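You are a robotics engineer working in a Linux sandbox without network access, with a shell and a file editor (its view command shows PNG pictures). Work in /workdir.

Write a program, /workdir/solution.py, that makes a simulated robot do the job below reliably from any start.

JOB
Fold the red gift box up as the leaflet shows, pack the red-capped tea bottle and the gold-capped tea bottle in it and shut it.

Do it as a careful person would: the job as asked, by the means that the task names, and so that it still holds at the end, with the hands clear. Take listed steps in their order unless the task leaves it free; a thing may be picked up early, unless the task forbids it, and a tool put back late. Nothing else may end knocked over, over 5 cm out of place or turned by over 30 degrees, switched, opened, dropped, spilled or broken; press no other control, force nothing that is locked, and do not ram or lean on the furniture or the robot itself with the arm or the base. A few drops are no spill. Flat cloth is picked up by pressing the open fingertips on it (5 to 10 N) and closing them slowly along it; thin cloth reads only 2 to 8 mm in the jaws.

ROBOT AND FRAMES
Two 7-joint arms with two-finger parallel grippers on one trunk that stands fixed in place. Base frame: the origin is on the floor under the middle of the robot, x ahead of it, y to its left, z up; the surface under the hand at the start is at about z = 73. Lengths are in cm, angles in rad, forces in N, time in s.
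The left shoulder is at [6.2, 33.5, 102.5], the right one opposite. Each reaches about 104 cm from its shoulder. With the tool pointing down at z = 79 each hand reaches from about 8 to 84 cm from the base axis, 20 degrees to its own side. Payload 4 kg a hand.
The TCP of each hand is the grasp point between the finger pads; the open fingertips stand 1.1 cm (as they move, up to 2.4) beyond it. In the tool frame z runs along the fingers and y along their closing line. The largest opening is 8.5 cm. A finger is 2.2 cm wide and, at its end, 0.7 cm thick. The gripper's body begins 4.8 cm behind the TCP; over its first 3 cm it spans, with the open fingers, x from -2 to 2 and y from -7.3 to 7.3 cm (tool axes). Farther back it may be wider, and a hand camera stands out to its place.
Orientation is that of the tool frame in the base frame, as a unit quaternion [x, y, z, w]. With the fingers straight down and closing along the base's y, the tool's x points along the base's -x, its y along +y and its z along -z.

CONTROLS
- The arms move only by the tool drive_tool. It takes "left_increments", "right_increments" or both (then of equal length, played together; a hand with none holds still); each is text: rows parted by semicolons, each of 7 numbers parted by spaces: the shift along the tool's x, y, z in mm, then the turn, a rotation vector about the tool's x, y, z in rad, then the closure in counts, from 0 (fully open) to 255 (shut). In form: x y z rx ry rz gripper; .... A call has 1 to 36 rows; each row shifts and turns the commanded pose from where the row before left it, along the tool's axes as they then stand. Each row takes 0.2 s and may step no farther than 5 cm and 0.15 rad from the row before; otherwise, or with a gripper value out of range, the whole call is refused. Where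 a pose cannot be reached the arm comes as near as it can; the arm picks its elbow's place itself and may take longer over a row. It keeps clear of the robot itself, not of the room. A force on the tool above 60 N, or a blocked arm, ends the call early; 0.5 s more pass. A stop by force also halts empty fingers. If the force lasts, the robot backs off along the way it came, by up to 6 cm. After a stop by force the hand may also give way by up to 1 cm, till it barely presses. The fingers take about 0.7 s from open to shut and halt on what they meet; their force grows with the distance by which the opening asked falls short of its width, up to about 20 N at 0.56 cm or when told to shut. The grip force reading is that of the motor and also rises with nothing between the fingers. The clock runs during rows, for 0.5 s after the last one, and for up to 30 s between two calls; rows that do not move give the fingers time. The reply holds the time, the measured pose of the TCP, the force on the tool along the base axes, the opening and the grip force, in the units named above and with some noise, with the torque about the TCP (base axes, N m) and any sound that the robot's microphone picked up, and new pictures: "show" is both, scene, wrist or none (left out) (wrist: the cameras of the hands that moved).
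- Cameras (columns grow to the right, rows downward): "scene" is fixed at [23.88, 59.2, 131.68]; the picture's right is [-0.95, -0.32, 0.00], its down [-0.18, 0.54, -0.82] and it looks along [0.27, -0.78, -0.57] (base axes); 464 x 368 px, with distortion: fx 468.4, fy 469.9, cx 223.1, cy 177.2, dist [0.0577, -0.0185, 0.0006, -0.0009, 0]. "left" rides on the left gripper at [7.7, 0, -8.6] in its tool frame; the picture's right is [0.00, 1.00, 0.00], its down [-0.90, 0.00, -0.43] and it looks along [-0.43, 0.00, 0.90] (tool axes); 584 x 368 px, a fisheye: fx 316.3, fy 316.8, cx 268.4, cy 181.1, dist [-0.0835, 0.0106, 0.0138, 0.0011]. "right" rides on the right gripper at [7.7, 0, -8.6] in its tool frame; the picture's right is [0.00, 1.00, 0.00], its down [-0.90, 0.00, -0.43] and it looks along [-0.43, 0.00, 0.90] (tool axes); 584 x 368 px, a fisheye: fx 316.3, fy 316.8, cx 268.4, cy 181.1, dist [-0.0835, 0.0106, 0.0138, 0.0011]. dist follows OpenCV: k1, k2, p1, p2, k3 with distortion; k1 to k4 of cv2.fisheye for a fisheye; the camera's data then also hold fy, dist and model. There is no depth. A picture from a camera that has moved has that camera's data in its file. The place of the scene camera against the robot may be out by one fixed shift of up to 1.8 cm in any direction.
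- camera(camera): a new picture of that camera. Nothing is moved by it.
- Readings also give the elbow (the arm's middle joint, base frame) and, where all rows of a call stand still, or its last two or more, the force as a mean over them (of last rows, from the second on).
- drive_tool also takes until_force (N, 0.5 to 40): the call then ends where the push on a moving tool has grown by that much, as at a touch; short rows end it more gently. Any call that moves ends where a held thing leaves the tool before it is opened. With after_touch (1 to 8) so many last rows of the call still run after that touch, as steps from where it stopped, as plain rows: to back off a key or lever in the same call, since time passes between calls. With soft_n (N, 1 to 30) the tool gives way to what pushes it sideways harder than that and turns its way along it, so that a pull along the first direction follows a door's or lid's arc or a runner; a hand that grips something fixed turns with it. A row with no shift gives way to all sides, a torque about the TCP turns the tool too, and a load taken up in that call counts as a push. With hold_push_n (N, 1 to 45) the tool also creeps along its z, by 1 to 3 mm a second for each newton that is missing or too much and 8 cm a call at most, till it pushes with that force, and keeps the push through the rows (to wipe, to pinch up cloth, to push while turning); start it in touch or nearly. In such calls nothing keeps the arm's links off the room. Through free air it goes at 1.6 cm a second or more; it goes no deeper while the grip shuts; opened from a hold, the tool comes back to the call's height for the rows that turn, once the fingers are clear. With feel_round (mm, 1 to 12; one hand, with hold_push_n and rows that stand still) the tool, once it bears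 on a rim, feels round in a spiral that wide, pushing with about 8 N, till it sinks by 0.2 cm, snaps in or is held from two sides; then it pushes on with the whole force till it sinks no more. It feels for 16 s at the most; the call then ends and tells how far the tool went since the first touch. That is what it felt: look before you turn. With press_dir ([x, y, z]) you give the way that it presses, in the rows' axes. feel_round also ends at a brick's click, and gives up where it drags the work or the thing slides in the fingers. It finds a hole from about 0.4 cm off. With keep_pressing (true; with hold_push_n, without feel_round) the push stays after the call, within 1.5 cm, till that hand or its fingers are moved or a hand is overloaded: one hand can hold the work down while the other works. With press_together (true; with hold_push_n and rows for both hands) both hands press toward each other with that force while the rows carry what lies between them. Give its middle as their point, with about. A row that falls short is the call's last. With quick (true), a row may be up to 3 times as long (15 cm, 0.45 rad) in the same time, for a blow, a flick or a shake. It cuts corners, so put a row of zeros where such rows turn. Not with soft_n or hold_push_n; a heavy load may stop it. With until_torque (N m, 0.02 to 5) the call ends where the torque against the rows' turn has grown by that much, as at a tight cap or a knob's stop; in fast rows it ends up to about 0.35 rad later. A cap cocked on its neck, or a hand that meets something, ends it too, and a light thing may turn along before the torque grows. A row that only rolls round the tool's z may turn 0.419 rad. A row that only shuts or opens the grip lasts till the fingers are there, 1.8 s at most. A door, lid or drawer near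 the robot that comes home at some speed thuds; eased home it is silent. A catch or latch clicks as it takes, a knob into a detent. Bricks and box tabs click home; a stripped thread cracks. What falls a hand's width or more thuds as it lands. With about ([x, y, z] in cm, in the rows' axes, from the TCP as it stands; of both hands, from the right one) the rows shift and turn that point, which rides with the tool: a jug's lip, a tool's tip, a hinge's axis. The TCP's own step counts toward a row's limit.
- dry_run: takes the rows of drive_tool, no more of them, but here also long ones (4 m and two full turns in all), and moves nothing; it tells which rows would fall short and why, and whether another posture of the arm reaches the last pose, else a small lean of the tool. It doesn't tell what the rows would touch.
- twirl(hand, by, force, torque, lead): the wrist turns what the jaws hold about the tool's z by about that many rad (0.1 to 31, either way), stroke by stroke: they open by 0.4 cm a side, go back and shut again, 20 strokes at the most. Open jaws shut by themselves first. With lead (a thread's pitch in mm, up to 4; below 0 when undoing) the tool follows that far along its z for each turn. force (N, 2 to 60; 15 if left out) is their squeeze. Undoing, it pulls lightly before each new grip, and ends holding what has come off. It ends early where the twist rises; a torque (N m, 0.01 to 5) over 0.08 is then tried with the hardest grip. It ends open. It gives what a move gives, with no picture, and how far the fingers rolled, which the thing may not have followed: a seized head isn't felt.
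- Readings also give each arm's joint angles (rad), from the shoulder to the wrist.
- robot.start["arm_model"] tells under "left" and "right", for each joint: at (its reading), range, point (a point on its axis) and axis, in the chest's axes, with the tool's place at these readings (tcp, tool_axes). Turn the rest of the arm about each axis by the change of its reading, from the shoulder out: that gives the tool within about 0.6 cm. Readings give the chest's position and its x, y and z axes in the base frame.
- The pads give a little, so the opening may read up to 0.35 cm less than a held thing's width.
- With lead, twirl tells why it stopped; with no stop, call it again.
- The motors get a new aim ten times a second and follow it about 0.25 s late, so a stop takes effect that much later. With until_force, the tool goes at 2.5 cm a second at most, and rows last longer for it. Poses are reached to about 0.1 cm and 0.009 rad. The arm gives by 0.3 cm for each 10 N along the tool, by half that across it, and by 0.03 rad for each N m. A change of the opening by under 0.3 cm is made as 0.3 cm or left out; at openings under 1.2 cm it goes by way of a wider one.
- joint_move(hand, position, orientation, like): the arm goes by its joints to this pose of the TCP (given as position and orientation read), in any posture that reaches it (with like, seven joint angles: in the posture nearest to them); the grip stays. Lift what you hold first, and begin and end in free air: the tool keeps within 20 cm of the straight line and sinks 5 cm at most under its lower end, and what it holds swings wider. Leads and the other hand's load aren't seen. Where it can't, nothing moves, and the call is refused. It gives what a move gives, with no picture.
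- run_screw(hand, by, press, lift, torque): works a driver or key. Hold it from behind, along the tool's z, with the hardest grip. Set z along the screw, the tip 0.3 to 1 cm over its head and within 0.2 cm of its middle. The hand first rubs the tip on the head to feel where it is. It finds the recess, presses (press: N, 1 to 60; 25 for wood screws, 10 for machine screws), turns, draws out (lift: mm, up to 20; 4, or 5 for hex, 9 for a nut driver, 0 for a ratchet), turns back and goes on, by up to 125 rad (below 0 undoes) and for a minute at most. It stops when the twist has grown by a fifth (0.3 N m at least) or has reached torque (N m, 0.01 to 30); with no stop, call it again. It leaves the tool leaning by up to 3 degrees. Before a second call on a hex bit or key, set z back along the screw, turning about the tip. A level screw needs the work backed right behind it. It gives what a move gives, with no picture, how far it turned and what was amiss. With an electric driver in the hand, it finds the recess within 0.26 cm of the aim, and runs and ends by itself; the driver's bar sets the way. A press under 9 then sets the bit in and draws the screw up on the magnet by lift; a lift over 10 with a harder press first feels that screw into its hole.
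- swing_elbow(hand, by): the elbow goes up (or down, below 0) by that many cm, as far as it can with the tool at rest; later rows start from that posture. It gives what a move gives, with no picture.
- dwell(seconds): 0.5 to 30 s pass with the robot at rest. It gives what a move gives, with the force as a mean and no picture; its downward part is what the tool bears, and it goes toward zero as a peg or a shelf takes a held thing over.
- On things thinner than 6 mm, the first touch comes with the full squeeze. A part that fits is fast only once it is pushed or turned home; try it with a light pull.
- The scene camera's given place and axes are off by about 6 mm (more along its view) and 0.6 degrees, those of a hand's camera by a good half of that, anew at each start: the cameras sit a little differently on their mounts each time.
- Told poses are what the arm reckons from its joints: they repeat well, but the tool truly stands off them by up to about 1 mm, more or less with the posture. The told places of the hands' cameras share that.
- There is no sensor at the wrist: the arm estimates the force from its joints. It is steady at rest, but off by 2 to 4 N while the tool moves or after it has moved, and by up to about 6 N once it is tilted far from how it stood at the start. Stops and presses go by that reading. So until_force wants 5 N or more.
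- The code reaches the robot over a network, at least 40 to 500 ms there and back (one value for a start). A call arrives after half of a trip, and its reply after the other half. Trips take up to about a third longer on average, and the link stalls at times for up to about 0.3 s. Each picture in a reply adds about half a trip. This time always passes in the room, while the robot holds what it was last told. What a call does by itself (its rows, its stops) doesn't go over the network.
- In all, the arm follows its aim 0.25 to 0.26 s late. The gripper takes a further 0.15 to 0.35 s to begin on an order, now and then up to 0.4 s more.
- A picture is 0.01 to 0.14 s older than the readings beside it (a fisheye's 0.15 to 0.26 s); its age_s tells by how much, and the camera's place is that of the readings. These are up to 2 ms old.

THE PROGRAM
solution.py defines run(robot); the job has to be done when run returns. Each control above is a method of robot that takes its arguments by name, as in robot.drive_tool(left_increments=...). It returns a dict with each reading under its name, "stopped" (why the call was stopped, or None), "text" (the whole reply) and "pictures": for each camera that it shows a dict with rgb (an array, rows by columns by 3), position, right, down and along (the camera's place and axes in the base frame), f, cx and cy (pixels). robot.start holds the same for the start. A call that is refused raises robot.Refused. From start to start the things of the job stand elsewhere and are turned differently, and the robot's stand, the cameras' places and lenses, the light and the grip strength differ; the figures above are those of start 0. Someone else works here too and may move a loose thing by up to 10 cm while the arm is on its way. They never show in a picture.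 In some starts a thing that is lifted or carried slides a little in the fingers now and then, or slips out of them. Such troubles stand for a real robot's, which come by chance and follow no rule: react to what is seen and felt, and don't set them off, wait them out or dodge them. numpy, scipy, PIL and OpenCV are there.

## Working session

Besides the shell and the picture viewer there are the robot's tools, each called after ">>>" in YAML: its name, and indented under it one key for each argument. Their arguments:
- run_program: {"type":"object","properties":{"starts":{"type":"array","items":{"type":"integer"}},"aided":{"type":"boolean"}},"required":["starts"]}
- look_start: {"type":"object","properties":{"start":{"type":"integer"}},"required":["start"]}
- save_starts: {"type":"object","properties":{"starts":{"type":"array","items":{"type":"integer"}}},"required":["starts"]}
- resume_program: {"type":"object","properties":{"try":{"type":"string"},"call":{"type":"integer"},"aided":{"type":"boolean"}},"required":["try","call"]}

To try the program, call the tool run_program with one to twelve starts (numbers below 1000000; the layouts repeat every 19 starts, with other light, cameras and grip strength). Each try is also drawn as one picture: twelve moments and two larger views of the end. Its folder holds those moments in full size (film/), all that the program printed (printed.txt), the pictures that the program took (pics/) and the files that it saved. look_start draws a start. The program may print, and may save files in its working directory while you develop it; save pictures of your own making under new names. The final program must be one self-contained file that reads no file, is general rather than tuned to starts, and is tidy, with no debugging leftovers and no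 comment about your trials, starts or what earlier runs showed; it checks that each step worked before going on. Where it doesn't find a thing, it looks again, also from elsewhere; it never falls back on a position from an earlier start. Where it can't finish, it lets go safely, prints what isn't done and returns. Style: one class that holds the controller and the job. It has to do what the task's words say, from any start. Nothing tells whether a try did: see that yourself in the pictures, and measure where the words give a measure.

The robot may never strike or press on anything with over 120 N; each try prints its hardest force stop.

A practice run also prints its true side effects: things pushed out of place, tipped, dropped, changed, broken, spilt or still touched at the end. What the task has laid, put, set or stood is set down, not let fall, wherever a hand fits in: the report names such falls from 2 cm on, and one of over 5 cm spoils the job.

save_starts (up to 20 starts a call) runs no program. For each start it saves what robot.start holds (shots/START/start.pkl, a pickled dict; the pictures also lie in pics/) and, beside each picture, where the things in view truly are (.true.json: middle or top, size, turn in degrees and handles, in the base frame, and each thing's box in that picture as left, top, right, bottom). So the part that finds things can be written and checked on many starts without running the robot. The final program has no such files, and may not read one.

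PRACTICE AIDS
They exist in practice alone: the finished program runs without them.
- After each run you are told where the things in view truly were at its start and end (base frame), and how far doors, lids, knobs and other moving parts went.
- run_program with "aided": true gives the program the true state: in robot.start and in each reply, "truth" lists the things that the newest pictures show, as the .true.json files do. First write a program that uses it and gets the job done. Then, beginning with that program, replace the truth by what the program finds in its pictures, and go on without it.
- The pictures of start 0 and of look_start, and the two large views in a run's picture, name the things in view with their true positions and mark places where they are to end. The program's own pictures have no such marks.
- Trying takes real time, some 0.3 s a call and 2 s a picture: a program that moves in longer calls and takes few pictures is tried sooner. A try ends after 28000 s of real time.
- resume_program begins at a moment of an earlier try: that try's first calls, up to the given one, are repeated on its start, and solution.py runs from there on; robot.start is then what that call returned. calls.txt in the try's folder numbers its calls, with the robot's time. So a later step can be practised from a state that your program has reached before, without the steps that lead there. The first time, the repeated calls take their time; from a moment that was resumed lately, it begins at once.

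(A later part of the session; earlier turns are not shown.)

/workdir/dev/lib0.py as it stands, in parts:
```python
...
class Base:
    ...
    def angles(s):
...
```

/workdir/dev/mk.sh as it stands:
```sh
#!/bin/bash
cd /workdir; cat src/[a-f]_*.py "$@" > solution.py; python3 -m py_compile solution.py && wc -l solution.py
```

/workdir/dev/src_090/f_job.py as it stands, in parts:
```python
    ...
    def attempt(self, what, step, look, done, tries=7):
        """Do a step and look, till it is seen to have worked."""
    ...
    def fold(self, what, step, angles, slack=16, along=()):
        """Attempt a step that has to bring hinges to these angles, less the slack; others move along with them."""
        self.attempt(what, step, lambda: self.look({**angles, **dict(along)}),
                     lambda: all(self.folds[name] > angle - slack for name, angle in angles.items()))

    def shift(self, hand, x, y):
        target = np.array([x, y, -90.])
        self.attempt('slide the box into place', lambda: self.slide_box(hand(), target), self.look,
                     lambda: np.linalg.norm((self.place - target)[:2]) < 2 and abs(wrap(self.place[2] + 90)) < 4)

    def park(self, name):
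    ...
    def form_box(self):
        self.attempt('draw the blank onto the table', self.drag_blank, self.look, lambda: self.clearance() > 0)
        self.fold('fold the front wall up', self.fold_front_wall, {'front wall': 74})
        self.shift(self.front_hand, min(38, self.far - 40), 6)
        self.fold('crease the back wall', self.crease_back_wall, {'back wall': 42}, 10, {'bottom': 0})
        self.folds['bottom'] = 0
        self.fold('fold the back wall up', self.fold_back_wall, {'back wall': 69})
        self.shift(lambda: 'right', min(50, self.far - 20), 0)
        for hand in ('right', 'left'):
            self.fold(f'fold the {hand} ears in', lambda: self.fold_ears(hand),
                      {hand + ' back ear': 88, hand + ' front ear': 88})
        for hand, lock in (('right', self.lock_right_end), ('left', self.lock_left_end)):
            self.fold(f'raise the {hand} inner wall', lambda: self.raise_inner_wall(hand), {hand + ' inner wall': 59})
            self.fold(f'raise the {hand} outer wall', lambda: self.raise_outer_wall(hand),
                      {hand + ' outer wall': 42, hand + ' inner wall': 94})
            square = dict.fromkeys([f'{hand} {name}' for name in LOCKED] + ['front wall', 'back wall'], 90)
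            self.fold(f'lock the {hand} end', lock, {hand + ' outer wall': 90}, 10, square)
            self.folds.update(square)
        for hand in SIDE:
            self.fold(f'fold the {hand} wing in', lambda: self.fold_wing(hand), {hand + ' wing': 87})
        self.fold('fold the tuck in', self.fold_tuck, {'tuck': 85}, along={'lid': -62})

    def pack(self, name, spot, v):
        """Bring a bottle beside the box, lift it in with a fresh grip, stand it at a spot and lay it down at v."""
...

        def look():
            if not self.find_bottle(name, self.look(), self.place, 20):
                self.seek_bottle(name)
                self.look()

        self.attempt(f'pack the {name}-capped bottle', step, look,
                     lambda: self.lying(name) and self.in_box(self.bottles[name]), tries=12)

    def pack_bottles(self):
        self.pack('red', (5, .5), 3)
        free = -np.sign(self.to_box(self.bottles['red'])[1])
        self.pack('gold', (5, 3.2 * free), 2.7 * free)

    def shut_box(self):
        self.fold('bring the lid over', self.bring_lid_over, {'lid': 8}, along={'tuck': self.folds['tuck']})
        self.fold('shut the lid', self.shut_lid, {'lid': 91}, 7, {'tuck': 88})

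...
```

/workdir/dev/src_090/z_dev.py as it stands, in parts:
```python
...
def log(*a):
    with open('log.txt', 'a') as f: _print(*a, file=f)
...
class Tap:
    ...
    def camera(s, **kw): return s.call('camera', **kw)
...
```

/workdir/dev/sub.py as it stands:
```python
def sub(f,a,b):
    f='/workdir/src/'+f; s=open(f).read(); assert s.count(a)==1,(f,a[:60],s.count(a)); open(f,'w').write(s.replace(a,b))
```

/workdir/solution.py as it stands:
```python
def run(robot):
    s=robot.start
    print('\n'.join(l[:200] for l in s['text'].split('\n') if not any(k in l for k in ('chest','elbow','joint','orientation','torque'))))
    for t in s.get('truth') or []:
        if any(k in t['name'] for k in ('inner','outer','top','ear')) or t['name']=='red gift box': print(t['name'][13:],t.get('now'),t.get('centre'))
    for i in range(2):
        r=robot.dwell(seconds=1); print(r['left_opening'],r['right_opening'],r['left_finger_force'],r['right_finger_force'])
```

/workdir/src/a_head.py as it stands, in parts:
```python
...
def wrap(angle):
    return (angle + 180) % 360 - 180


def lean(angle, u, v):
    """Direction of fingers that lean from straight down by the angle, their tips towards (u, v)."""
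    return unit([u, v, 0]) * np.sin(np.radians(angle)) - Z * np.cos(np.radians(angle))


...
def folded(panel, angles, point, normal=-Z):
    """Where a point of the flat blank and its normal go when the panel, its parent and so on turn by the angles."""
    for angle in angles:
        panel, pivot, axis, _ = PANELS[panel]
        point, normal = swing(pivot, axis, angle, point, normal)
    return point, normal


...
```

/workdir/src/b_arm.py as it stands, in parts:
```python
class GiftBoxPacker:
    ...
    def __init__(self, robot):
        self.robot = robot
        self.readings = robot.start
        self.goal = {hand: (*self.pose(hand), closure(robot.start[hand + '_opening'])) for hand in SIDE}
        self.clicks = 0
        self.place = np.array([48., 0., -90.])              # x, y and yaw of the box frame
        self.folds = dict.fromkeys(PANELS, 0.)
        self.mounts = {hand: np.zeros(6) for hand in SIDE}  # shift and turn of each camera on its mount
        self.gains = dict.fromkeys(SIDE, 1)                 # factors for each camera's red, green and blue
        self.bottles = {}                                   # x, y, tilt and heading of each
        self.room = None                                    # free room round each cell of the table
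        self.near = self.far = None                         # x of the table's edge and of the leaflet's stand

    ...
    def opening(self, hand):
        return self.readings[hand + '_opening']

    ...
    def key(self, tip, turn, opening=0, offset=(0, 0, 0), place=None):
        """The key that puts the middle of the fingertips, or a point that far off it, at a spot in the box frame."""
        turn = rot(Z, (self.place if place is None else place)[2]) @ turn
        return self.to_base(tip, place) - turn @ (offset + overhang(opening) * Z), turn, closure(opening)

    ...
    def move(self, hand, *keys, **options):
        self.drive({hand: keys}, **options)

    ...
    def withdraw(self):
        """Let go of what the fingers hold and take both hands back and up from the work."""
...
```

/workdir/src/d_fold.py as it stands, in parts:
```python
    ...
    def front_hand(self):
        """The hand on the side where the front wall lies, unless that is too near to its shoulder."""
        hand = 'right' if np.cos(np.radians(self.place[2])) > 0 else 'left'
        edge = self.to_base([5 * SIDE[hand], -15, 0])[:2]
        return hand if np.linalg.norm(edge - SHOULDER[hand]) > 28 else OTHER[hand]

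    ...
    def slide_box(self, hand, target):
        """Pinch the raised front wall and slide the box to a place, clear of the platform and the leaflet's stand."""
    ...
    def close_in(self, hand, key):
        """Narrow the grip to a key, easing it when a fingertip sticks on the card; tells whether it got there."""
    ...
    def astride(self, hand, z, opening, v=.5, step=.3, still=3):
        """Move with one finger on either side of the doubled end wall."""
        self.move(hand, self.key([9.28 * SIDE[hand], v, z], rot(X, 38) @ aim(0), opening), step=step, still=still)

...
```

```bash
cd /workdir; cat > /tmp/e.py <<'E'
import sys; sys.path.insert(0,'dev')
from sub import sub
sub('f_job.py',"""        self.attempt(what, step, lambda: self.look({**angles, **dict(along)}),
                     lambda: all(self.folds[name] > angle - slack for name, angle in angles.items()))

    def shift(self, hand, x, y):
        target = np.array([x, y, -90.])
        self.attempt('slide the box into place', lambda: self.slide_box(hand(), target), self.look,
                     lambda: np.linalg.norm((self.place - target)[:2]) < 2 and abs(wrap(self.place[2] + 90)) < 4)
""",'''        def look():
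            self.look({**angles, **dict(along)})
            if self.workplace and self.offset(self.workplace) > 5:
                self.shift(self.workplace, 'right')

        self.attempt(what, step, look, lambda: all(self.folds[name] > angle - slack for name, angle in angles.items()))

    def offset(self, place):
        """How far the box is from a place; two degrees count as a centimetre."""
        x, y, yaw = self.place - place
        return max(np.hypot(x, y), abs(wrap(yaw)) / 2)

    def shift(self, place, hand=None):
        self.attempt('slide the box into place', lambda: self.slide_box(hand or self.front_hand(), np.array(place)),
                     self.look, lambda: self.offset(place) < 2)
''')
sub('f_job.py',"self.shift(self.front_hand, min(38, self.far - 40), 6)","self.shift((min(38, self.far - 40), 6, -90))")
sub('f_job.py',"""        self.shift(lambda: 'right', min(50, self.far - 20), 0)
""","""        self.workplace = min(50, self.far - 20), 0, -90
        self.shift(self.workplace, 'right')
""")
sub('f_job.py',"""along={'lid': -62})
""","""along={'lid': -62})
        self.workplace = None                                   # the bottles will leave no room to pinch a wall
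""")
sub('b_arm.py',"""        self.folds = dict.fromkeys(PANELS, 0.)
""","""        self.workplace = None                               # where the box is slid back to when it has strayed
        self.folds = dict.fromkeys(PANELS, 0.)
""")
E
python3 /tmp/e.py
cat > /tmp/r.py <<'E'
@guarded
def run(robot):
    s = resume(robot, None, 0)
    hand = 'right' if s.opening('left') > 6 else 'left'; side = SIDE[hand]
    def outer_finger(u, z, angle, opening, back):
        turn = rot(X, 38 * back) @ aim(0, lean(angle, -side, 0))
        return s.key([side * u, .5, z], turn, opening, (0, side * opening / 2, 0))
    def rolling(bend, radius, z, back):
        top = np.interp(bend, [135, 180], [0, 75])
        point = folded('right inner wall', [bend - top, top, 90], (17.02 + radius, 0, 0))[0]
        span = np.array([9.72 - point[0], (point[2] - z) / np.cos(np.radians(38 * back))])
        return outer_finger(9.72, z, np.degrees(np.arctan2(span[1], span[0])), np.linalg.norm(span), back)
    stages = ((90, 4.8, 4.6, .8), (105, 4.8, 4.3, .8), (120, 4.6, 4, .9), (135, 4.4, 3.8, 1), (150, 4.2, 3.6, 1), (170, 4, 3.2, 1))
    log([round(8.5*(1-rolling(*k)[2]/255),2) for k in stages])
    watchful(s)
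    first = 3 if hand == 'right' else 2
    s.move(hand, rolling(*stages[first - 1]), step=.5, turn=.08, still=3)
    for st in stages[first:]: log(s.close_in(hand, rolling(*st)))
    s.astride(hand, 3, 0, step=.5); s.astride(hand, 2.2, 0)
E
dev/mk.sh src/z_dev.py src/r.py /tmp/r.py
```

```text
1409 solution.py
```

>>> resume_program:
  try: "091_start1012"
  call: 213
  aided: true

```text
start 1012: the program ran to its end; ended at 580 s after 10 calls; force stops 0; side effects: gift box left back ear is still touched; gift box right side is still touched; gift box right inner is still touched; picture: runs/100_start1012/film.png
truly, at the start (base frame, cm): red gift box middle [44.6, -0.3, 73.1], turned -62.0 degrees; red-capped tea bottle middle [37.5, 29.9, 80.3], turned -120.0 degrees; red gift box inside top [45.0, -0.1, 73.3], turned -62.0 degrees; gold-capped tea bottle middle [44.8, -33.6, 80.3], turned 114.0 degrees; gold bottle cap middle [44.8, -33.6, 87.2], turned 114.0 degrees; red bottle cap middle [37.5, 29.9, 87.2], turned -120.0 degrees; red gift box right inner wall middle [54.3, -18.2, 73.1], turned to 0.0 degrees (shut 90.0, open 0.0); red gift box right wall top middle [52.5, -15.0, 73.1], turned to 0.0 degrees (shut 90.0, open 0.0); red gift box right front ear middle [41.7, -15.9, 73.1], turned to -0.0 degrees (shut 90.0, open 0.0); red gift box right outer wall middle [50.8, -11.8, 73.1], turned to 0.0 degrees (shut 90.0, open 0.0); red gift box left back ear middle [47.5, 15.2, 73.1], turned to 0.0 degrees (shut 90.0, open 0.0); red gift box left outer wall middle [38.4, 11.1, 73.1], turned to 0.0 degrees (shut 90.0, open 0.0); red gift box left wall top middle [36.7, 14.4, 73.1], turned to 0.0 degrees (shut 90.0, open 0.0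); red gift box right back ear middle [59.2, -6.4, 73.1], turned to 0.0 degrees (shut 90.0, open 0.0); red gift box left inner wall middle [35.0, 17.6, 73.1], turned to 0.0 degrees (shut 90.0, open 0.0); red gift box back wall middle [53.5, 4.5, 73.1], turned to -0.0 degrees (shut 90.0, open 0.0)
truly, at the end (base frame, cm): red gift box middle [50.4, -0.1, 73.1], turned -89.0 degrees; red-capped tea bottle middle [62.8, 45.1, 80.3], turned -120.0 degrees; red gift box inside top [50.8, -0.1, 73.3], turned -89.0 degrees; gold-capped tea bottle middle [63.0, -44.5, 80.3], turned 114.0 degrees; red gift box right inner wall middle [50.5, -9.1, 76.9], turned to 120.9 degrees (shut 90.0, open 0.0); red gift box right outer wall middle [50.5, -9.7, 76.5], turned to 90.4 degrees (shut 90.0, open 0.0); red gift box right wall top middle [50.5, -9.3, 80.0], turned to 58.6 degrees (shut 90.0, open 0.0); red gift box left back ear middle [53.8, 9.2, 76.3], turned to 91.5 degrees (shut 90.0, open 0.0); red gift box left front ear middle [46.4, 9.7, 76.4], turned to 80.2 degrees (shut 90.0, open 0.0); red gift box left outer wall middle [50.1, 12.9, 73.2], turned to 0.7 degrees (shut 90.0, open 0.0); red gift box left lid wing middle [56.5, 11.1, 86.5], turned to 0.4 degrees (shut 90.0, open 0.0); red gift box left wall top middle [50.1, 16.6, 73.2], turned to 0.0 degrees (shut 90.0, open 0.0); red gift box front wall middle [43.6, -0.2, 76.5], turned to 89.4 degrees (shut 90.0, open 0.0); red gift box back wall middle [57.0, 0.1, 76.5], turned to 91.2 degrees (shut 90.0, open 0.0); red gift box right lid wing middle [57.0, -11.0, 86.5], turned to -1.7 degrees (shut 90.0, open 0.0); red gift box lid middle [56.7, 0.0, 86.4], turned to 0.3 degrees (shut 90.0, open 0.0)
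truly, parts that move: red gift box right inner wall turns from 90 (shut) to 0 (open) degrees: 0 at the start, 0 to 136.6 on the way, 120.9 at the end; red gift box right wall top turns from 90 (shut) to 0 (open) degrees: 0 at the start, -1.3 to 58.6 on the way, 58.6 at the end; red gift box right front ear turns from 90 (shut) to 0 (open) degrees: -0 at the start, -0 to 89.4 on the way, 89.4 at the end; red gift box right outer wall turns from 90 (shut) to 0 (open) degrees: 0 at the start, 0 to 90.4 on the way, 90.4 at the end; red gift box left back ear turns from 90 (shut) to 0 (open) degrees: 0 at the start, 0 to 91.5 on the way, 91.5 at the end; red gift box left outer wall turns from 90 (shut) to 0 (open) degrees: 0 at the start, 0 to 1.7 on the way, 0.7 at the end; red gift box left wall top turns from 90 (shut) to 0 (open) degrees: 0 at the start, 0 to 0 on the way, 0 at the end; red gift box right back ear turns from 90 (shut) to 0 (open) degrees: 0 at the start, 0 to 89.5 on the way, 89.5 at the end
```

>>> resume_program:
  try: "091_start1009"
  call: 294
  aided: true

```text
start 1009: the program ran to its end; ended at 833 s after 10 calls; force stops 0; side effects: gift box right roll is still touched; gift box left side is still touched; gift box left inner is still touched; picture: runs/101_start1009/film.png
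truly, at the start (base frame, cm): red gift box middle [46.3, 5.5, 73.1], turned -88.0 degrees; red-capped tea bottle middle [64.8, 30.3, 80.3], turned 122.0 degrees; red gift box inside top [46.7, 5.5, 73.3], turned -88.0 degrees; gold-capped tea bottle middle [43.6, -25.8, 80.3], turned -37.0 degrees; gold bottle cap middle [43.6, -25.8, 87.2], turned -37.0 degrees; red tasting sign middle [42.0, 67.0, 77.4], turned -90.0 degrees; tap button middle [36.5, 68.7, 74.8], turned -90.0 degrees; tap collar middle [36.8, 75.0, 74.5], turned -90.0 degrees; red gift box right inner wall middle [46.9, -14.9, 73.1], turned to 0.0 degrees (shut 90.0, open 0.0); red gift box right wall top middle [46.8, -11.2, 73.1], turned to 0.0 degrees (shut 90.0, open 0.0); drying board middle [39.0, 75.5, 74.2], turned -90.0 degrees; red gift box right outer wall middle [46.6, -7.5, 73.1], turned to 0.0 degrees (shut 90.0, open 0.0); ice tube middle [51.0, 66.5, 76.3], turned -90.0 degrees; red gift box right back ear middle [56.5, -6.6, 73.1], turned to 0.0 degrees (shut 90.0, open 0.0); tap plunger middle [36.8, 86.5, 76.7], turned -90.0 degrees; red gift box right front ear middle [36.7, -7.1, 73.1], turned to -0.0 degrees (shut 90.0, open 0.0)
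truly, at the end (base frame, cm): red gift box middle [50.9, -0.2, 73.1], turned -92.0 degrees; red gift box inside top [51.3, -0.2, 73.3], turned -92.0 degrees; gold-capped tea bottle middle [62.9, -39.4, 80.3], turned -37.0 degrees; red gift box left inner wall middle [51.2, 8.8, 76.9], turned to 119.8 degrees (shut 90.0, open 0.0); red gift box right wall top middle [50.6, -9.5, 79.8], turned to 91.9 degrees (shut 90.0, open 0.0); red gift box left wall top middle [51.3, 9.1, 80.0], turned to 59.8 degrees (shut 90.0, open 0.0); red gift box right outer wall middle [50.6, -9.8, 76.5], turned to 89.6 degrees (shut 90.0, open 0.0); red gift box right inner wall middle [50.6, -9.1, 76.5], turned to 87.5 degrees (shut 90.0, open 0.0); red gift box right back ear middle [54.3, -9.6, 76.5], turned to 89.6 degrees (shut 90.0, open 0.0); red gift box right front ear middle [46.8, -9.3, 76.5], turned to 89.6 degrees (shut 90.0, open 0.0); red gift box right lid wing middle [57.7, -11.4, 86.5], turned to -1.4 degrees (shut 90.0, open 0.0); red gift box front wall middle [44.1, 0.1, 76.5], turned to 88.1 degrees (shut 90.0, open 0.0); red gift box back wall middle [57.7, -0.4, 76.5], turned to 88.4 degrees (shut 90.0, open 0.0); red gift box left lid wing middle [58.4, 10.6, 86.5], turned to 0.3 degrees (shut 90.0, open 0.0); red gift box lid middle [58.0, -0.4, 86.4], turned to -0.6 degrees (shut 90.0, open 0.0); gold bottle cap middle [62.9, -39.4, 87.2], turned -37.0 degrees
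truly, parts that move: red gift box right inner wall turns from 90 (shut) to 0 (open) degrees: 0 at the start, 0 to 87.5 on the way, 87.5 at the end; red gift box right wall top turns from 90 (shut) to 0 (open) degrees: 0 at the start, 0 to 91.9 on the way, 91.9 at the end; red gift box right outer wall turns from 90 (shut) to 0 (open) degrees: 0 at the start, 0 to 90.4 on the way, 89.6 at the end; red gift box right back ear turns from 90 (shut) to 0 (open) degrees: 0 at the start, 0 to 90 on the way, 89.6 at the end; red gift box right front ear turns from 90 (shut) to 0 (open) degrees: -0 at the start, -0 to 90 on the way, 89.6 at the end; red gift box left inner wall turns from 90 (shut) to 0 (open) degrees: 124.6 at the start, 114.7 to 139.7 on the way, 119.8 at the end; red gift box left wall top turns from 90 (shut) to 0 (open) degrees: -0.7 at the start, -0.9 to 59.8 on the way, 59.8 at the end; red gift box left outer wall turns from 90 (shut) to 0 (open) degrees: 83.3 at the start, 83.3 to 83.5 on the way, 83.5 at the end
```

```bash
cd /workdir; for d in $(ls -d runs/* | tail -2); do echo $d; grep -v "taken" $d/log.txt | cut -c1-150; done
```

```text
runs/100_start1012
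[1 0s] resume:1369 | @50.1,-0.1,-89 Lbear=88 Lfear=86 Rbear=90 Rfear=89 Rin=132 Rout=87 bwall=91 fwall=89 gol@63.0,-44.5,80.3 red@62.8,45.1,80.3
[2 0s] resume:1369 | Rwing=5 lid=-10
[3 0s] resume:1369 | 
[6.07, 5.37, 4.47, 3.43, 2.63, 1.53]
[4 568s] run:1407 R(8.1 0.5 4.2) F(-1 -1 7) o4.60 | @50.2,-0.1,-88 Lfear=84 Rin=126 Rtop=7 Rwing=7
[5 570s] close_in:909 R(7.9 0.3 4.3) F(-5 -6 17) o4.08 J4=2.35 | Rin=133 Rtop=2 Rwing=10 lid=-12
True
[6 571s] close_in:909 R(8.7 0.6 3.0) F(-4 -3 4) o2.76 | Lfear=82 Rin=137 Rtop=22 Rwing=-2 lid=1
True
[7 573s] close_in:909 R(9.1 0.7 2.7) F(-1 -0 0) o1.76 | @50.3,-0.4,-88 Lfear=80 Rin=128 Rtop=41
   ! stopped in row 4 (right hand): the held thing left the tool; the commanded pose is now the measured one
[8 575s] close_in:909 R(9.0 0.4 3.3) F(2 -1 -2) o1.76 | @50.3,-0.3,-89 t2 Lbear=91 Lout=2
True
[9 577s] run:1409 R(9.2 0.5 2.9) F(1 -2 -2) o0.96 | @50.3,-0.1,-89 t1 Rin=123 Rtop=56
[10 579s] run:1409 R(9.2 0.5 2.7) F(2 -4 7) o0.92 | @50.4,-0.1,-89 Rin=121 Rtop=59
runs/101_start1009
[1 0s] resume:1369 | @50.6,-0.3,-91 Lbear=90 Lfear=90 Lin=125 Lout=84 Rbear=90 Rfear=90 Rin=88 Rout=90 Rtop=92 fwall=88 gol@62.9,-39.4,80.3
[2 0s] resume:1369 | bwall=88
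[3 0s] resume:1369 | 
[6.07, 5.37, 4.47, 3.43, 2.63, 1.53]
[4 820s] run:1407 L(-7.7 0.0 5.0) F(-0 -1 -1) o5.45 | Lin=115 Ltop=4
[5 822s] close_in:909 L(-7.9 0.1 4.2) F(1 -2 2) o4.49 J4=2.34 | Lin=127
True
[6 824s] close_in:909 L(-8.4 0.3 3.7) F(2 -3 1) o3.53 J4=2.36 | Lin=140 Ltop=7
True
[7 825s] close_in:909 L(-8.5 0.5 3.5) F(3 -4 3) o2.71 J5=-2.95 | @50.8,-0.2,-92 Ltop=13
True
[8 828s] close_in:909 L(-9.0 0.5 3.0) F(6 -5 4) o1.72 J5=-2.95 | Lin=129 Ltop=39
True
[9 830s] run:1409 L(-9.4 0.6 2.7) F(6 -5 4) o0.92 J5=-2.94 | Lin=123 Ltop=56
[10 833s] run:1409 L(-9.4 0.6 2.7) F(4 -9 19) o0.92 J5=-2.88 | Lin=120 Ltop=60
```

```bash
cd /workdir; cat > /tmp/r.py <<'E'
@guarded
def run(robot):
    s = resume(robot, None, 0)
    hand = 'right' if s.opening('left') > 6 else 'left'; side = SIDE[hand]
    def outer_finger(u, z, angle, opening, back):
        turn = rot(X, 38 * back) @ aim(0, lean(angle, -side, 0))
        return s.key([side * u, .5, z], turn, opening, (0, side * opening / 2, 0))
    def raising(wall, radius, angle, back):
        u, _, z = folded('right outer wall', [wall], (9.62 + radius, 0, 0))[0]
        return outer_finger(u, z, angle, OPEN, back)
    way_in = (outer_finger(26, 16, 30, OPEN, 0), outer_finger(26, 7, 45, OPEN, 0),
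              outer_finger(19, 3.6, 50, OPEN, 0), raising(45, 5.4, 50, 0))
    way_up = raising(60, 5.2, 50, .3), raising(75, 5, 48, .6), raising(89, 4.6, 45, .7)
    mv = s.move
    watchful(s)
    s.move(hand, *(way_in + way_up)[::-1], step=1)
    s.move = mv
    s.withdraw(); s.robot.camera(camera='scene')
    square = dict.fromkeys([f'{hand} {name}' for name in LOCKED] + ['front wall', 'back wall'], 90)
    s.look(square)
    s.shift((47, 8, -102), 'right')
    s.workplace = 50, 0, -90
    s.shift(s.workplace, 'right')
    s.fold(f'lock the {hand} end', getattr(s, f'lock_{hand}_end'), {hand + ' outer wall': 90}, 10, square)
E
dev/mk.sh src/z_dev.py src/r.py /tmp/r.py
```

```text
1414 solution.py
```

>>> resume_program:
  try: "091_start1012"
  call: 213
  aided: true

```text
start 1012: the program ran to its end; ended at 628 s after 28 calls; force stops 0; side effects: none; picture: runs/102_start1012/film.png
truly, at the start (base frame, cm): red gift box middle [44.6, -0.3, 73.1], turned -62.0 degrees; red-capped tea bottle middle [37.5, 29.9, 80.3], turned -120.0 degrees; red gift box inside top [45.0, -0.1, 73.3], turned -62.0 degrees; gold-capped tea bottle middle [44.8, -33.6, 80.3], turned 114.0 degrees; gold bottle cap middle [44.8, -33.6, 87.2], turned 114.0 degrees; red bottle cap middle [37.5, 29.9, 87.2], turned -120.0 degrees; red gift box right inner wall middle [54.3, -18.2, 73.1], turned to 0.0 degrees (shut 90.0, open 0.0); red gift box right wall top middle [52.5, -15.0, 73.1], turned to 0.0 degrees (shut 90.0, open 0.0); red gift box right front ear middle [41.7, -15.9, 73.1], turned to -0.0 degrees (shut 90.0, open 0.0); red gift box right outer wall middle [50.8, -11.8, 73.1], turned to 0.0 degrees (shut 90.0, open 0.0); red gift box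 left back ear middle [47.5, 15.2, 73.1], turned to 0.0 degrees (shut 90.0, open 0.0); red gift box left outer wall middle [38.4, 11.1, 73.1], turned to 0.0 degrees (shut 90.0, open 0.0); red gift box left wall top middle [36.7, 14.4, 73.1], turned to 0.0 degrees (shut 90.0, open 0.0); red gift box right back ear middle [59.2, -6.4, 73.1], turned to 0.0 degrees (shut 90.0, open 0.0); red gift box left inner wall middle [35.0, 17.6, 73.1], turned to 0.0 degrees (shut 90.0, open 0.0); red gift box back wall middle [53.5, 4.5, 73.1], turned to -0.0 degrees (shut 90.0, open 0.0)
truly, at the end (base frame, cm): red gift box middle [50.2, 0.6, 73.1], turned -88.0 degrees; red-capped tea bottle middle [62.8, 45.1, 80.3], turned -120.0 degrees; red gift box inside top [50.6, 0.6, 73.3], turned -88.0 degrees; gold-capped tea bottle middle [63.0, -44.5, 80.3], turned 114.0 degrees; red gift box right lid wing middle [60.9, -10.1, 86.0], turned to -0.2 degrees (shut 90.0, open 0.0); red gift box tuck flap middle [63.1, 1.0, 95.1], turned to 0.6 degrees (shut 90.0, open 0.0); red gift box left lid wing middle [60.2, 11.9, 86.0], turned to 0.4 degrees (shut 90.0, open 0.0); red gift box right inner wall middle [50.6, -13.0, 80.5], turned to 83.7 degrees (shut 90.0, open 0.0); red gift box lid middle [60.5, 0.9, 85.9], turned to -0.7 degrees (shut 90.0, open 0.0); red gift box right wall top middle [50.6, -14.6, 77.5], turned to 1.8 degrees (shut 90.0, open 0.0); red gift box left front ear middle [44.8, 10.8, 77.1], turned to 70.2 degrees (shut 90.0, open 0.0); red gift box right back ear middle [55.1, -8.8, 77.1], turned to 85.1 degrees (shut 90.0, open 0.0); red gift box right front ear middle [45.6, -8.9, 77.2], turned to 88.3 degrees (shut 90.0, open 0.0); red gift box left back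 ear middle [54.7, 11.0, 77.0], turned to 72.2 degrees (shut 90.0, open 0.0); red gift box right outer wall middle [50.5, -11.7, 75.2], turned to 38.0 degrees (shut 90.0, open 0.0); red gift box left inner wall middle [49.6, 20.9, 73.2], turned to 0.0 degrees (shut 90.0, open 0.0)
truly, parts that move: red gift box right inner wall turns from 90 (shut) to 0 (open) degrees: 0 at the start, 0 to 133.7 on the way, 83.7 at the end; red gift box right wall top turns from 90 (shut) to 0 (open) degrees: 0 at the start, -1.3 to 1.9 on the way, 1.8 at the end; red gift box right front ear turns from 90 (shut) to 0 (open) degrees: -0 at the start, -0 to 89.4 on the way, 88.3 at the end; red gift box right outer wall turns from 90 (shut) to 0 (open) degrees: 0 at the start, 0 to 87 on the way, 38 at the end; red gift box left back ear turns from 90 (shut) to 0 (open) degrees: 0 at the start, 0 to 88.5 on the way, 72.2 at the end; red gift box left outer wall turns from 90 (shut) to 0 (open) degrees: 0 at the start, 0 to 0.4 on the way, 0.4 at the end; red gift box left wall top turns from 90 (shut) to 0 (open) degrees: 0 at the start, 0 to 0 on the way, 0 at the end; red gift box right back ear turns from 90 (shut) to 0 (open) degrees: 0 at the start, 0 to 89.5 on the way, 85.1 at the end
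While trying to slide the box into place: the box has moved.
While trying to slide the box into place: the box has moved.
CRASH RuntimeError('could not slide the box into place')
```

>>> resume_program:
  try: "091_start1009"
  call: 294
  aided: true

```text
start 1009: the program ran to its end; ended at 980 s after 71 calls; force stops 0; side effects: none; picture: runs/103_start1009/film.png
truly, at the start (base frame, cm): red gift box middle [46.3, 5.5, 73.1], turned -88.0 degrees; red-capped tea bottle middle [64.8, 30.3, 80.3], turned 122.0 degrees; red gift box inside top [46.7, 5.5, 73.3], turned -88.0 degrees; gold-capped tea bottle middle [43.6, -25.8, 80.3], turned -37.0 degrees; gold bottle cap middle [43.6, -25.8, 87.2], turned -37.0 degrees; red tasting sign middle [42.0, 67.0, 77.4], turned -90.0 degrees; tap button middle [36.5, 68.7, 74.8], turned -90.0 degrees; tap collar middle [36.8, 75.0, 74.5], turned -90.0 degrees; red gift box right inner wall middle [46.9, -14.9, 73.1], turned to 0.0 degrees (shut 90.0, open 0.0); red gift box right wall top middle [46.8, -11.2, 73.1], turned to 0.0 degrees (shut 90.0, open 0.0); drying board middle [39.0, 75.5, 74.2], turned -90.0 degrees; red gift box right outer wall middle [46.6, -7.5, 73.1], turned to 0.0 degrees (shut 90.0, open 0.0); ice tube middle [51.0, 66.5, 76.3], turned -90.0 degrees; red gift box right back ear middle [56.5, -6.6, 73.1], turned to 0.0 degrees (shut 90.0, open 0.0); tap plunger middle [36.8, 86.5, 76.7], turned -90.0 degrees; red gift box right front ear middle [36.7, -7.1, 73.1], turned to -0.0 degrees (shut 90.0, open 0.0)
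truly, at the end (base frame, cm): red gift box middle [49.7, 0.1, 73.1], turned -90.0 degrees; red-capped tea bottle middle [62.9, 45.0, 80.3], turned 122.0 degrees; red gift box inside top [50.1, 0.1, 73.3], turned -90.0 degrees; gold-capped tea bottle middle [62.9, -39.4, 80.3], turned -37.0 degrees; red gift box tuck flap middle [56.7, 0.0, 95.9], turned to 0.6 degrees (shut 90.0, open 0.0); red gift box right lid wing middle [56.6, -11.0, 86.5], turned to -1.3 degrees (shut 90.0, open 0.0); red gift box left lid wing middle [56.7, 11.1, 86.5], turned to 0.3 degrees (shut 90.0, open 0.0); red gift box lid middle [56.6, 0.0, 86.4], turned to -0.3 degrees (shut 90.0, open 0.0); red gift box left wall top middle [49.8, 9.4, 79.9], turned to 90.0 degrees (shut 90.0, open 0.0); red gift box right wall top middle [49.6, -9.2, 79.8], turned to 91.6 degrees (shut 90.0, open 0.0); gold bottle cap middle [62.9, -39.4, 87.2], turned -37.0 degrees; red gift box left outer wall middle [49.8, 9.7, 76.5], turned to 89.6 degrees (shut 90.0, open 0.0); red gift box left inner wall middle [49.8, 9.0, 76.5], turned to 89.4 degrees (shut 90.0, open 0.0); red gift box right outer wall middle [49.6, -9.6, 76.5], turned to 89.6 degrees (shut 90.0, open 0.0); red gift box right inner wall middle [49.6, -8.9, 76.5], turned to 87.8 degrees (shut 90.0, open 0.0); red gift box front wall middle [43.0, 0.1, 76.5], turned to 89.3 degrees (shut 90.0, open 0.0)
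truly, parts that move: red gift box right inner wall turns from 90 (shut) to 0 (open) degrees: 0 at the start, 0 to 87.8 on the way, 87.8 at the end; red gift box right wall top turns from 90 (shut) to 0 (open) degrees: 0 at the start, 0 to 91.9 on the way, 91.6 at the end; red gift box right outer wall turns from 90 (shut) to 0 (open) degrees: 0 at the start, 0 to 90.4 on the way, 89.6 at the end; red gift box right back ear turns from 90 (shut) to 0 (open) degrees: 0 at the start, 0 to 90 on the way, 89.6 at the end; red gift box right front ear turns from 90 (shut) to 0 (open) degrees: -0 at the start, -0 to 90 on the way, 89.6 at the end; red gift box left inner wall turns from 90 (shut) to 0 (open) degrees: 124.6 at the start, 89.3 to 141.4 on the way, 89.4 at the end; red gift box left wall top turns from 90 (shut) to 0 (open) degrees: -0.7 at the start, -0.9 to 91.1 on the way, 90 at the end; red gift box left outer wall turns from 90 (shut) to 0 (open) degrees: 83.3 at the start, 47.8 to 90.5 on the way, 89.6 at the end
```

```bash
cd /workdir; for d in $(ls -d runs/* | tail -2); do echo $d; grep -v "taken\|rise:\|straighten:\|latch_wall" $d/log.txt | cut -c1-150; done
```

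```text
runs/102_start1012
[1 0s] resume:1369 | @50.1,-0.1,-89 Lbear=88 Lfear=86 Rbear=90 Rfear=89 Rin=132 Rout=87 bwall=91 fwall=89 gol@63.0,-44.5,80.3 red@62.8,45.1,80.3
[2 0s] resume:1369 | Rwing=5 lid=-10
[3 0s] resume:1369 | 
[4 568s] run:1406 R(7.5 -0.4 6.5) F(1 -1 -0) | @50.3,-0.1,-88 Lfear=83 Rin=100 Rtop=2 Rwing=0 lid=-1
[5 569s] run:1406 R(8.8 -0.2 7.0) F(0 0 0) | Rin=93 Rout=65
[6 570s] run:1406 R(10.2 0.4 6.9) F(-1 0 1) | Rout=50
[7 571s] run:1406 R(11.5 1.0 6.3) F(-0 2 0) | 
[8 574s] run:1406 R(16.8 0.9 6.2) F(-2 2 0) | Rin=83 Rout=26
[9 576s] run:1406 R(23.6 0.8 9.5) F(-3 1 -1) | Rout=37
[10 579s] run:1406 R(22.6 0.8 17.6) F(0 1 0) | 
[11 586s] withdraw:366 L(-10.6 0.1 23.5) F(-1 3 1) R(23.6 0.8 37.3) F(-0 -0 0) | @50.2,0.6,-88 Lbear=72 Lfear=70 Rbear=85 bwall=74 fwall=71
[12 586s] run:1408 | 
[16 594s] take:585 L(-17.6 -4.2 31.5) F(-3 0 -1) R(17.5 2.5 32.4) F(-0 0 -1) | 
    V box 49.8,1.0,-88.0 err -0.38 0.40 0.0 agree 0.83 Lbear=88(72) Rout=38(38) Rtop=-48(2) Rin=133(84) Rfear=22(88)
[17 599s] approach:610 R(5.0 -8.9 15.9) F(1 -1 2) o4.00 | 
    V hover shift 1.64 gain 1.029
PRINT While trying to slide the box into place: the box has moved.
[18 604s] withdraw:366 L(-16.5 -3.7 31.5) F(-4 2 0) R(4.9 -9.5 36.3) F(-0 1 -2) o6.00 | 
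[22 611s] take:585 L(-17.7 -3.9 31.6) F(-3 1 -1) R(17.4 2.2 32.4) F(0 0 -1) | 
    V box 49.8,1.0,-88.1 err -0.43 0.42 -0.1 agree 0.81 Lbear=87(72) Rtop=-47(2) Rin=134(84) Rfear=21(88)
[23 615s] approach:610 R(5.0 -8.9 16.0) F(1 -1 -0) o4.00 | 
    V hover shift 1.50 gain 1.035
PRINT While trying to slide the box into place: the box has moved.
[24 621s] withdraw:366 L(-17.7 -3.9 31.6) F(-3 -0 -1) R(5.0 -9.4 36.4) F(0 -0 -3) o6.00 | 
[28 627s] take:585 L(-17.7 -3.9 31.6) F(-3 0 1) R(17.4 2.2 32.4) F(0 -1 0) | 
    V box 49.7,1.0,-88.1 err -0.45 0.44 -0.1 agree 0.80 Lbear=87(72) Rtop=-47(2) Rin=133(84) Rfear=21(88)
(s, what, step, look, done, min(tries, 2))
                                                        ~~~~~~~~~~~~~~~~~~~~~^^^^^^^^^^^^^^^^^^^^^^^^^^^^^^^^^^^^^^^^^^
  File "solution.py", line 1180, in attempt
    raise RuntimeError(f'could not {what}')
RuntimeError: could not slide the box into place

runs/103_start1009
[1 0s] resume:1369 | @50.6,-0.3,-91 Lbear=90 Lfear=90 Lin=125 Lout=84 Rbear=90 Rfear=90 Rin=88 Rout=90 Rtop=92 fwall=88 gol@62.9,-39.4,80.3
[2 0s] resume:1369 | bwall=88
[3 0s] resume:1369 | 
[4 820s] run:1406 L(-7.2 -0.8 7.0) F(0 -3 -1) | Lin=93 Ltop=3
[5 821s] run:1406 L(-8.5 -0.6 7.4) F(2 -4 -0) | Lout=70
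[6 823s] run:1406 L(-9.9 -0.1 7.3) F(1 -3 0) | Lout=55
[7 824s] run:1406 L(-11.1 0.5 6.7) F(-0 -5 1) | Lout=49
[8 826s] run:1406 L(-16.6 0.6 6.6) F(4 -4 2) | 
[9 829s] run:1406 L(-23.3 0.6 9.9) F(4 -4 0) | 
[10 832s] run:1406 L(-22.4 0.6 18.0) F(2 -3 0) | 
[11 837s] withdraw:366 L(-23.5 0.5 37.5) F(-1 -3 -1) R(10.2 0.2 25.9) F(-1 -0 -3) | 
[12 837s] run:1408 | red@62.9,45.0,80.3
[16 846s] take:585 L(-17.3 -4.8 31.6) F(3 -3 -0) R(17.6 3.0 32.4) F(-1 -0 -4) | 
    V box 50.6,0.1,-90.9 err -0.05 0.38 0.1 agree 0.83 Lout=51(49) Ltop=22(3) Lin=129(93)
[17 850s] approach:610 R(5.0 -9.0 16.0) F(2 3 -1) o3.99 | 
    V hover shift 0.75 gain 1.001
[18 852s] slide_box:731 R(5.0 -7.1 3.1) F(0 0 -2) o3.99 | 
[19 854s] pinch:672 R(5.0 -7.1 2.9) F(-0 0 -2) o0.26 | @50.5,-0.3,-91 t6
[20 858s] slide_box:733 R(-4.3 -11.8 3.1) F(2 1 -4) o0.26 | @46.7,7.6,-102 t6
[21 859s] slide_box:735 R(5.0 -7.2 3.1) F(1 -1 -2) o3.99 | @46.3,7.7,-101
[22 861s] slide_box:736 R(5.0 -9.0 16.0) F(0 -0 -4) o3.99 | 
[26 869s] take:585 L(-14.9 -7.9 31.5) F(3 -4 0) R(17.9 6.5 32.4) F(-1 -1 -4) | 
    V box 46.6,8.0,-101.5 err 0.27 0.31 -0.5 agree 0.85 Ltop=24(3) Lin=128(92)
[27 873s] approach:610 R(5.0 -9.0 15.9) F(-0 1 -1) o3.99 | 
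    V hover shift 0.39 gain 1.015
[28 875s] slide_box:731 R(5.0 -7.2 3.1) F(-1 1 -2) o3.99 | 
[29 877s] pinch:672 R(5.0 -7.1 3.0) F(-1 1 -3) o0.26 | @46.3,7.7,-101 t6
[30 880s] slide_box:733 R(13.5 -1.0 3.1) F(2 -1 -4) o0.26 | @49.8,-0.2,-90 t6
[31 882s] slide_box:735 R(5.0 -7.2 3.2) F(2 -1 -3) o3.99 | @49.4,-0.2,-89
[32 884s] slide_box:736 R(4.9 -9.0 16.0) F(2 -1 -2) o3.99 | 
[36 892s] take:585 L(-17.4 -4.5 31.5) F(0 -4 -0) R(17.6 2.7 32.4) F(2 2 -2) | 
    V box 49.2,0.1,-89.8 err -0.18 0.34 -0.8 agree 0.65 Ltop=24(3) Lin=139(92)
[37 896s] approach:610 R(9.3 -0.0 17.0) F(-0 -0 -3) | 
    V hover shift 0.44 gain 1.011
[38 898s] lock_left_end:952 R(9.3 -0.0 8.5) F(1 -1 0) | 
[39 900s] lock_left_end:953 R(9.2 0.0 7.2) F(4 -5 22) | 
[40 903s] roll_wall:895 L(-10.8 0.5 7.2) F(-0 -4 2) | 
[41 907s] roll_wall:896 L(-6.8 -0.8 7.5) F(1 -6 0) | Lout=84
[42 909s] close_in:909 L(-7.3 -0.3 6.2) F(2 -4 3) o6.17 J4=2.36 | Lin=96
[43 911s] close_in:909 L(-7.3 -0.1 5.4) F(0 -4 4) o5.31 J4=2.36 | Lin=110 Lout=86
[44 913s] close_in:909 L(-7.6 0.1 4.8) F(3 -4 5) o4.88 J4=2.39 | Lin=123 Lout=84
[45 915s] close_in:909 L(-7.9 0.1 4.2) F(2 -3 2) o3.46 J4=2.41 | Lin=134 Lout=89 Ltop=6
   ! stopped in row 4 (left hand): the held thing left the tool; the commanded pose is now the measured one
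[46 916s] close_in:909 L(-7.9 0.3 4.2) F(3 -3 2) o3.43 J4=2.41 | @49.5,-0.1,-90
[47 918s] close_in:909 L(-8.3 0.5 3.8) F(0 -3 2) o2.81 J5=-2.99 | @49.6,0.1,-90 Lin=141 Lout=90 Ltop=9
   ! stopped in row 4 (left hand): the held thing left the tool; the commanded pose is now the measured one
[48 920s] close_in:909 L(-8.4 0.3 3.8) F(0 -2 2) o2.81 J5=-2.96 | 
[49 921s] close_in:909 L(-8.9 0.4 3.6) F(3 -4 7) o2.15 J5=-2.98 | @49.6,0.3,-90 Lin=136 Ltop=23
[50 923s] roll_wall:902 L(-9.3 0.5 3.3) F(1 -4 8) o1.32 J5=-2.95 | Lin=128 Ltop=46
[51 926s] roll_wall:903 L(-9.5 0.6 2.8) F(-3 -3 14) o0.92 J5=-2.87 | Lin=121 Ltop=59
   ! heard: click, click
   ! stopped in row 4 (left hand): the held thing left the tool; the commanded pose is now the measured one
[67 964s] lock_left_end:956 R(9.3 -0.0 19.0) F(1 0 -2) | 
[71 980s] take:585 L(-17.5 -4.5 31.5) F(4 -5 1) R(17.6 2.6 32.4) F(-1 -2 -4) | 
    V box 49.5,0.4,-90.0 err -0.24 0.31 -0.0 agree 0.70 Lout=88(90)
```

```bash
cd /workdir; grep -h -B2 "V hover" runs/090_*/log.txt runs/097_*/log.txt | grep "V hover" | awk '{print $4,$6}' | sort -n | tail -12 | tr '\n' ';'; echo; grep -h "V hover" runs/090_*/log.txt runs/097_*/log.txt | awk '$6>1.008{print $4,$6}' | sort -n | tail -8 | tr '\n' ';'; grep -h "V hover" runs/090_*/log.txt runs/097_*/log.txt | wc -l; grep -h "V box" runs/097_*/log.txt | awk '{print $9}' | sort -n | head -8 | tr '\n' ' '; grep -h "V bottle" runs/097_start1003/log.txt | cut -c1-80 | head -30
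```

```text
0.39 1.019;0.39 1.020;0.39 1.027;0.39 1.028;0.40 1.008;0.40 1.008;0.40 1.012;0.43 1.005;0.44 1.005;0.76 1.055;0.76 1.074;0.76 1.076;
0.39 1.019;0.39 1.020;0.39 1.027;0.39 1.028;0.40 1.012;0.76 1.055;0.76 1.074;0.76 1.076;357
0.50 0.60 0.62 0.69 0.69 0.69 0.70 0.70     V bottle gold 0.40 [ 56.7  -32.15   0.     0.  ] err 0.11
    V bottle red 0.58 [52.08 32.15  0.    0.  ] err 0.06
    V bottle gold 0.41 [ 56.78 -32.3    0.     0.  ] err 0.20
    V bottle gold 0.43 [ 62.85 -43.92   0.     0.  ] err 0.09
    V bottle red 0.49 [52.08 32.15  0.    0.  ] err 0.06
    V bottle red 0.48 [63. 45.  0.  0.] err 0.22
    V bottle red 0.46 [63.15 45.    0.    0.  ] err 0.11
    V bottle red 0.40 [50.54 14.86  0.    0.  ] err 0.25
    V bottle red 0.42 [50.39 15.01  0.    0.  ] err 0.14
    V bottle red 0.40 [51.28 -4.92  0.    0.  ] err 0.23
    V bottle red 0.25 [54.87 -0.26  0.    0.  ] err 0.41
    V bottle red 0.47 [54.57 -0.27 90.   93.09] err 0.18
    V bottle gold 0.40 [ 63.   -43.92   0.     0.  ] err 0.21
    V bottle gold 0.41 [ 46.84 -15.16   0.     0.  ] err 0.14
    V bottle gold 0.40 [ 46.94 -15.26   0.     0.  ] err 0.24
    V bottle gold 0.53 [47.66 -4.94  0.    0.  ] err 0.07
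    V bottle gold 0.05 [49.88 -1.36  0.    0.  ] err 1.51
    V bottle gold 0.39 [48.98 -0.51 90.   92.4 ] err 0.32
```

```bash
cd /workdir; grep "V box" runs/090_*/log.txt runs/097_*/log.txt | awk '{print $10, $0}' | sort -n | head -14 | cut -c1-190; grep -h -B1 "V hover shift 0.76" runs/090_*/log.txt runs/097_*/log.txt | cut -c1-140
```

```text
0.50 runs/097_start1010/log.txt:    V box 45.3,3.1,238.7 err 0.94 -0.09 -0.3 agree 0.50
0.55 runs/090_start21/log.txt:    V box 46.3,5.9,270.7 err 0.02 0.44 -1.3 agree 0.55
0.55 runs/090_start7/log.txt:    V box 44.1,7.2,271.1 err -0.05 0.56 0.1 agree 0.55
0.58 runs/090_start3/log.txt:    V box 45.0,3.2,239.0 err 0.59 0.01 0.0 agree 0.58
0.58 runs/090_start873/log.txt:    V box 43.6,0.7,258.0 err -0.09 -0.02 0.0 agree 0.58
0.60 runs/097_start1003/log.txt:    V box 49.3,-1.0,239.5 err 0.02 0.03 -0.5 agree 0.60
0.62 runs/097_start1009/log.txt:    V box 46.5,5.7,271.2 err 0.20 0.21 -0.8 agree 0.62
0.63 runs/090_start104/log.txt:    V box 42.8,0.8,275.4 err 0.10 0.04 0.4 agree 0.63
0.63 runs/090_start4/log.txt:    V box 49.9,-0.9,-45.1 err 0.27 0.27 -0.1 agree 0.63
0.63 runs/090_start5/log.txt:    V box 44.7,-0.5,-61.7 err 0.08 -0.17 0.3 agree 0.63
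0.64 runs/090_start14/log.txt:    V box 49.3,5.0,147.8 err 0.31 0.01 -0.2 agree 0.64
0.65 runs/090_start14/log.txt:    V box 49.0,5.0,147.6 err 0.04 0.01 -0.4 agree 0.65
0.66 runs/090_start6/log.txt:    V box 38.5,-9.7,268.8 err 0.06 0.42 -0.2 agree 0.66
0.66 runs/090_start7/log.txt:    V box 50.9,0.0,270.4 err -0.00 0.13 0.4 agree 0.66 tuck=121(84)
[314 808s] approach:599 L(-19.0 9.9 20.0) F(-1 1 0) R(6.0 -7.0 22.0) F(-2 2 0) o6.01 | 
    V hover shift 0.76 gain 1.074
--
[323 780s] approach:609 L(-19.1 10.0 20.0) F(0 2 -1) R(6.0 -7.0 22.0) F(-1 0 2) o6.00 | 
    V hover shift 0.76 gain 1.076
--
[338 925s] approach:609 L(-19.1 10.0 20.0) F(-1 1 -0) R(6.0 -7.0 22.0) F(0 2 -0) o6.04 | 
    V hover shift 0.76 gain 1.055
```

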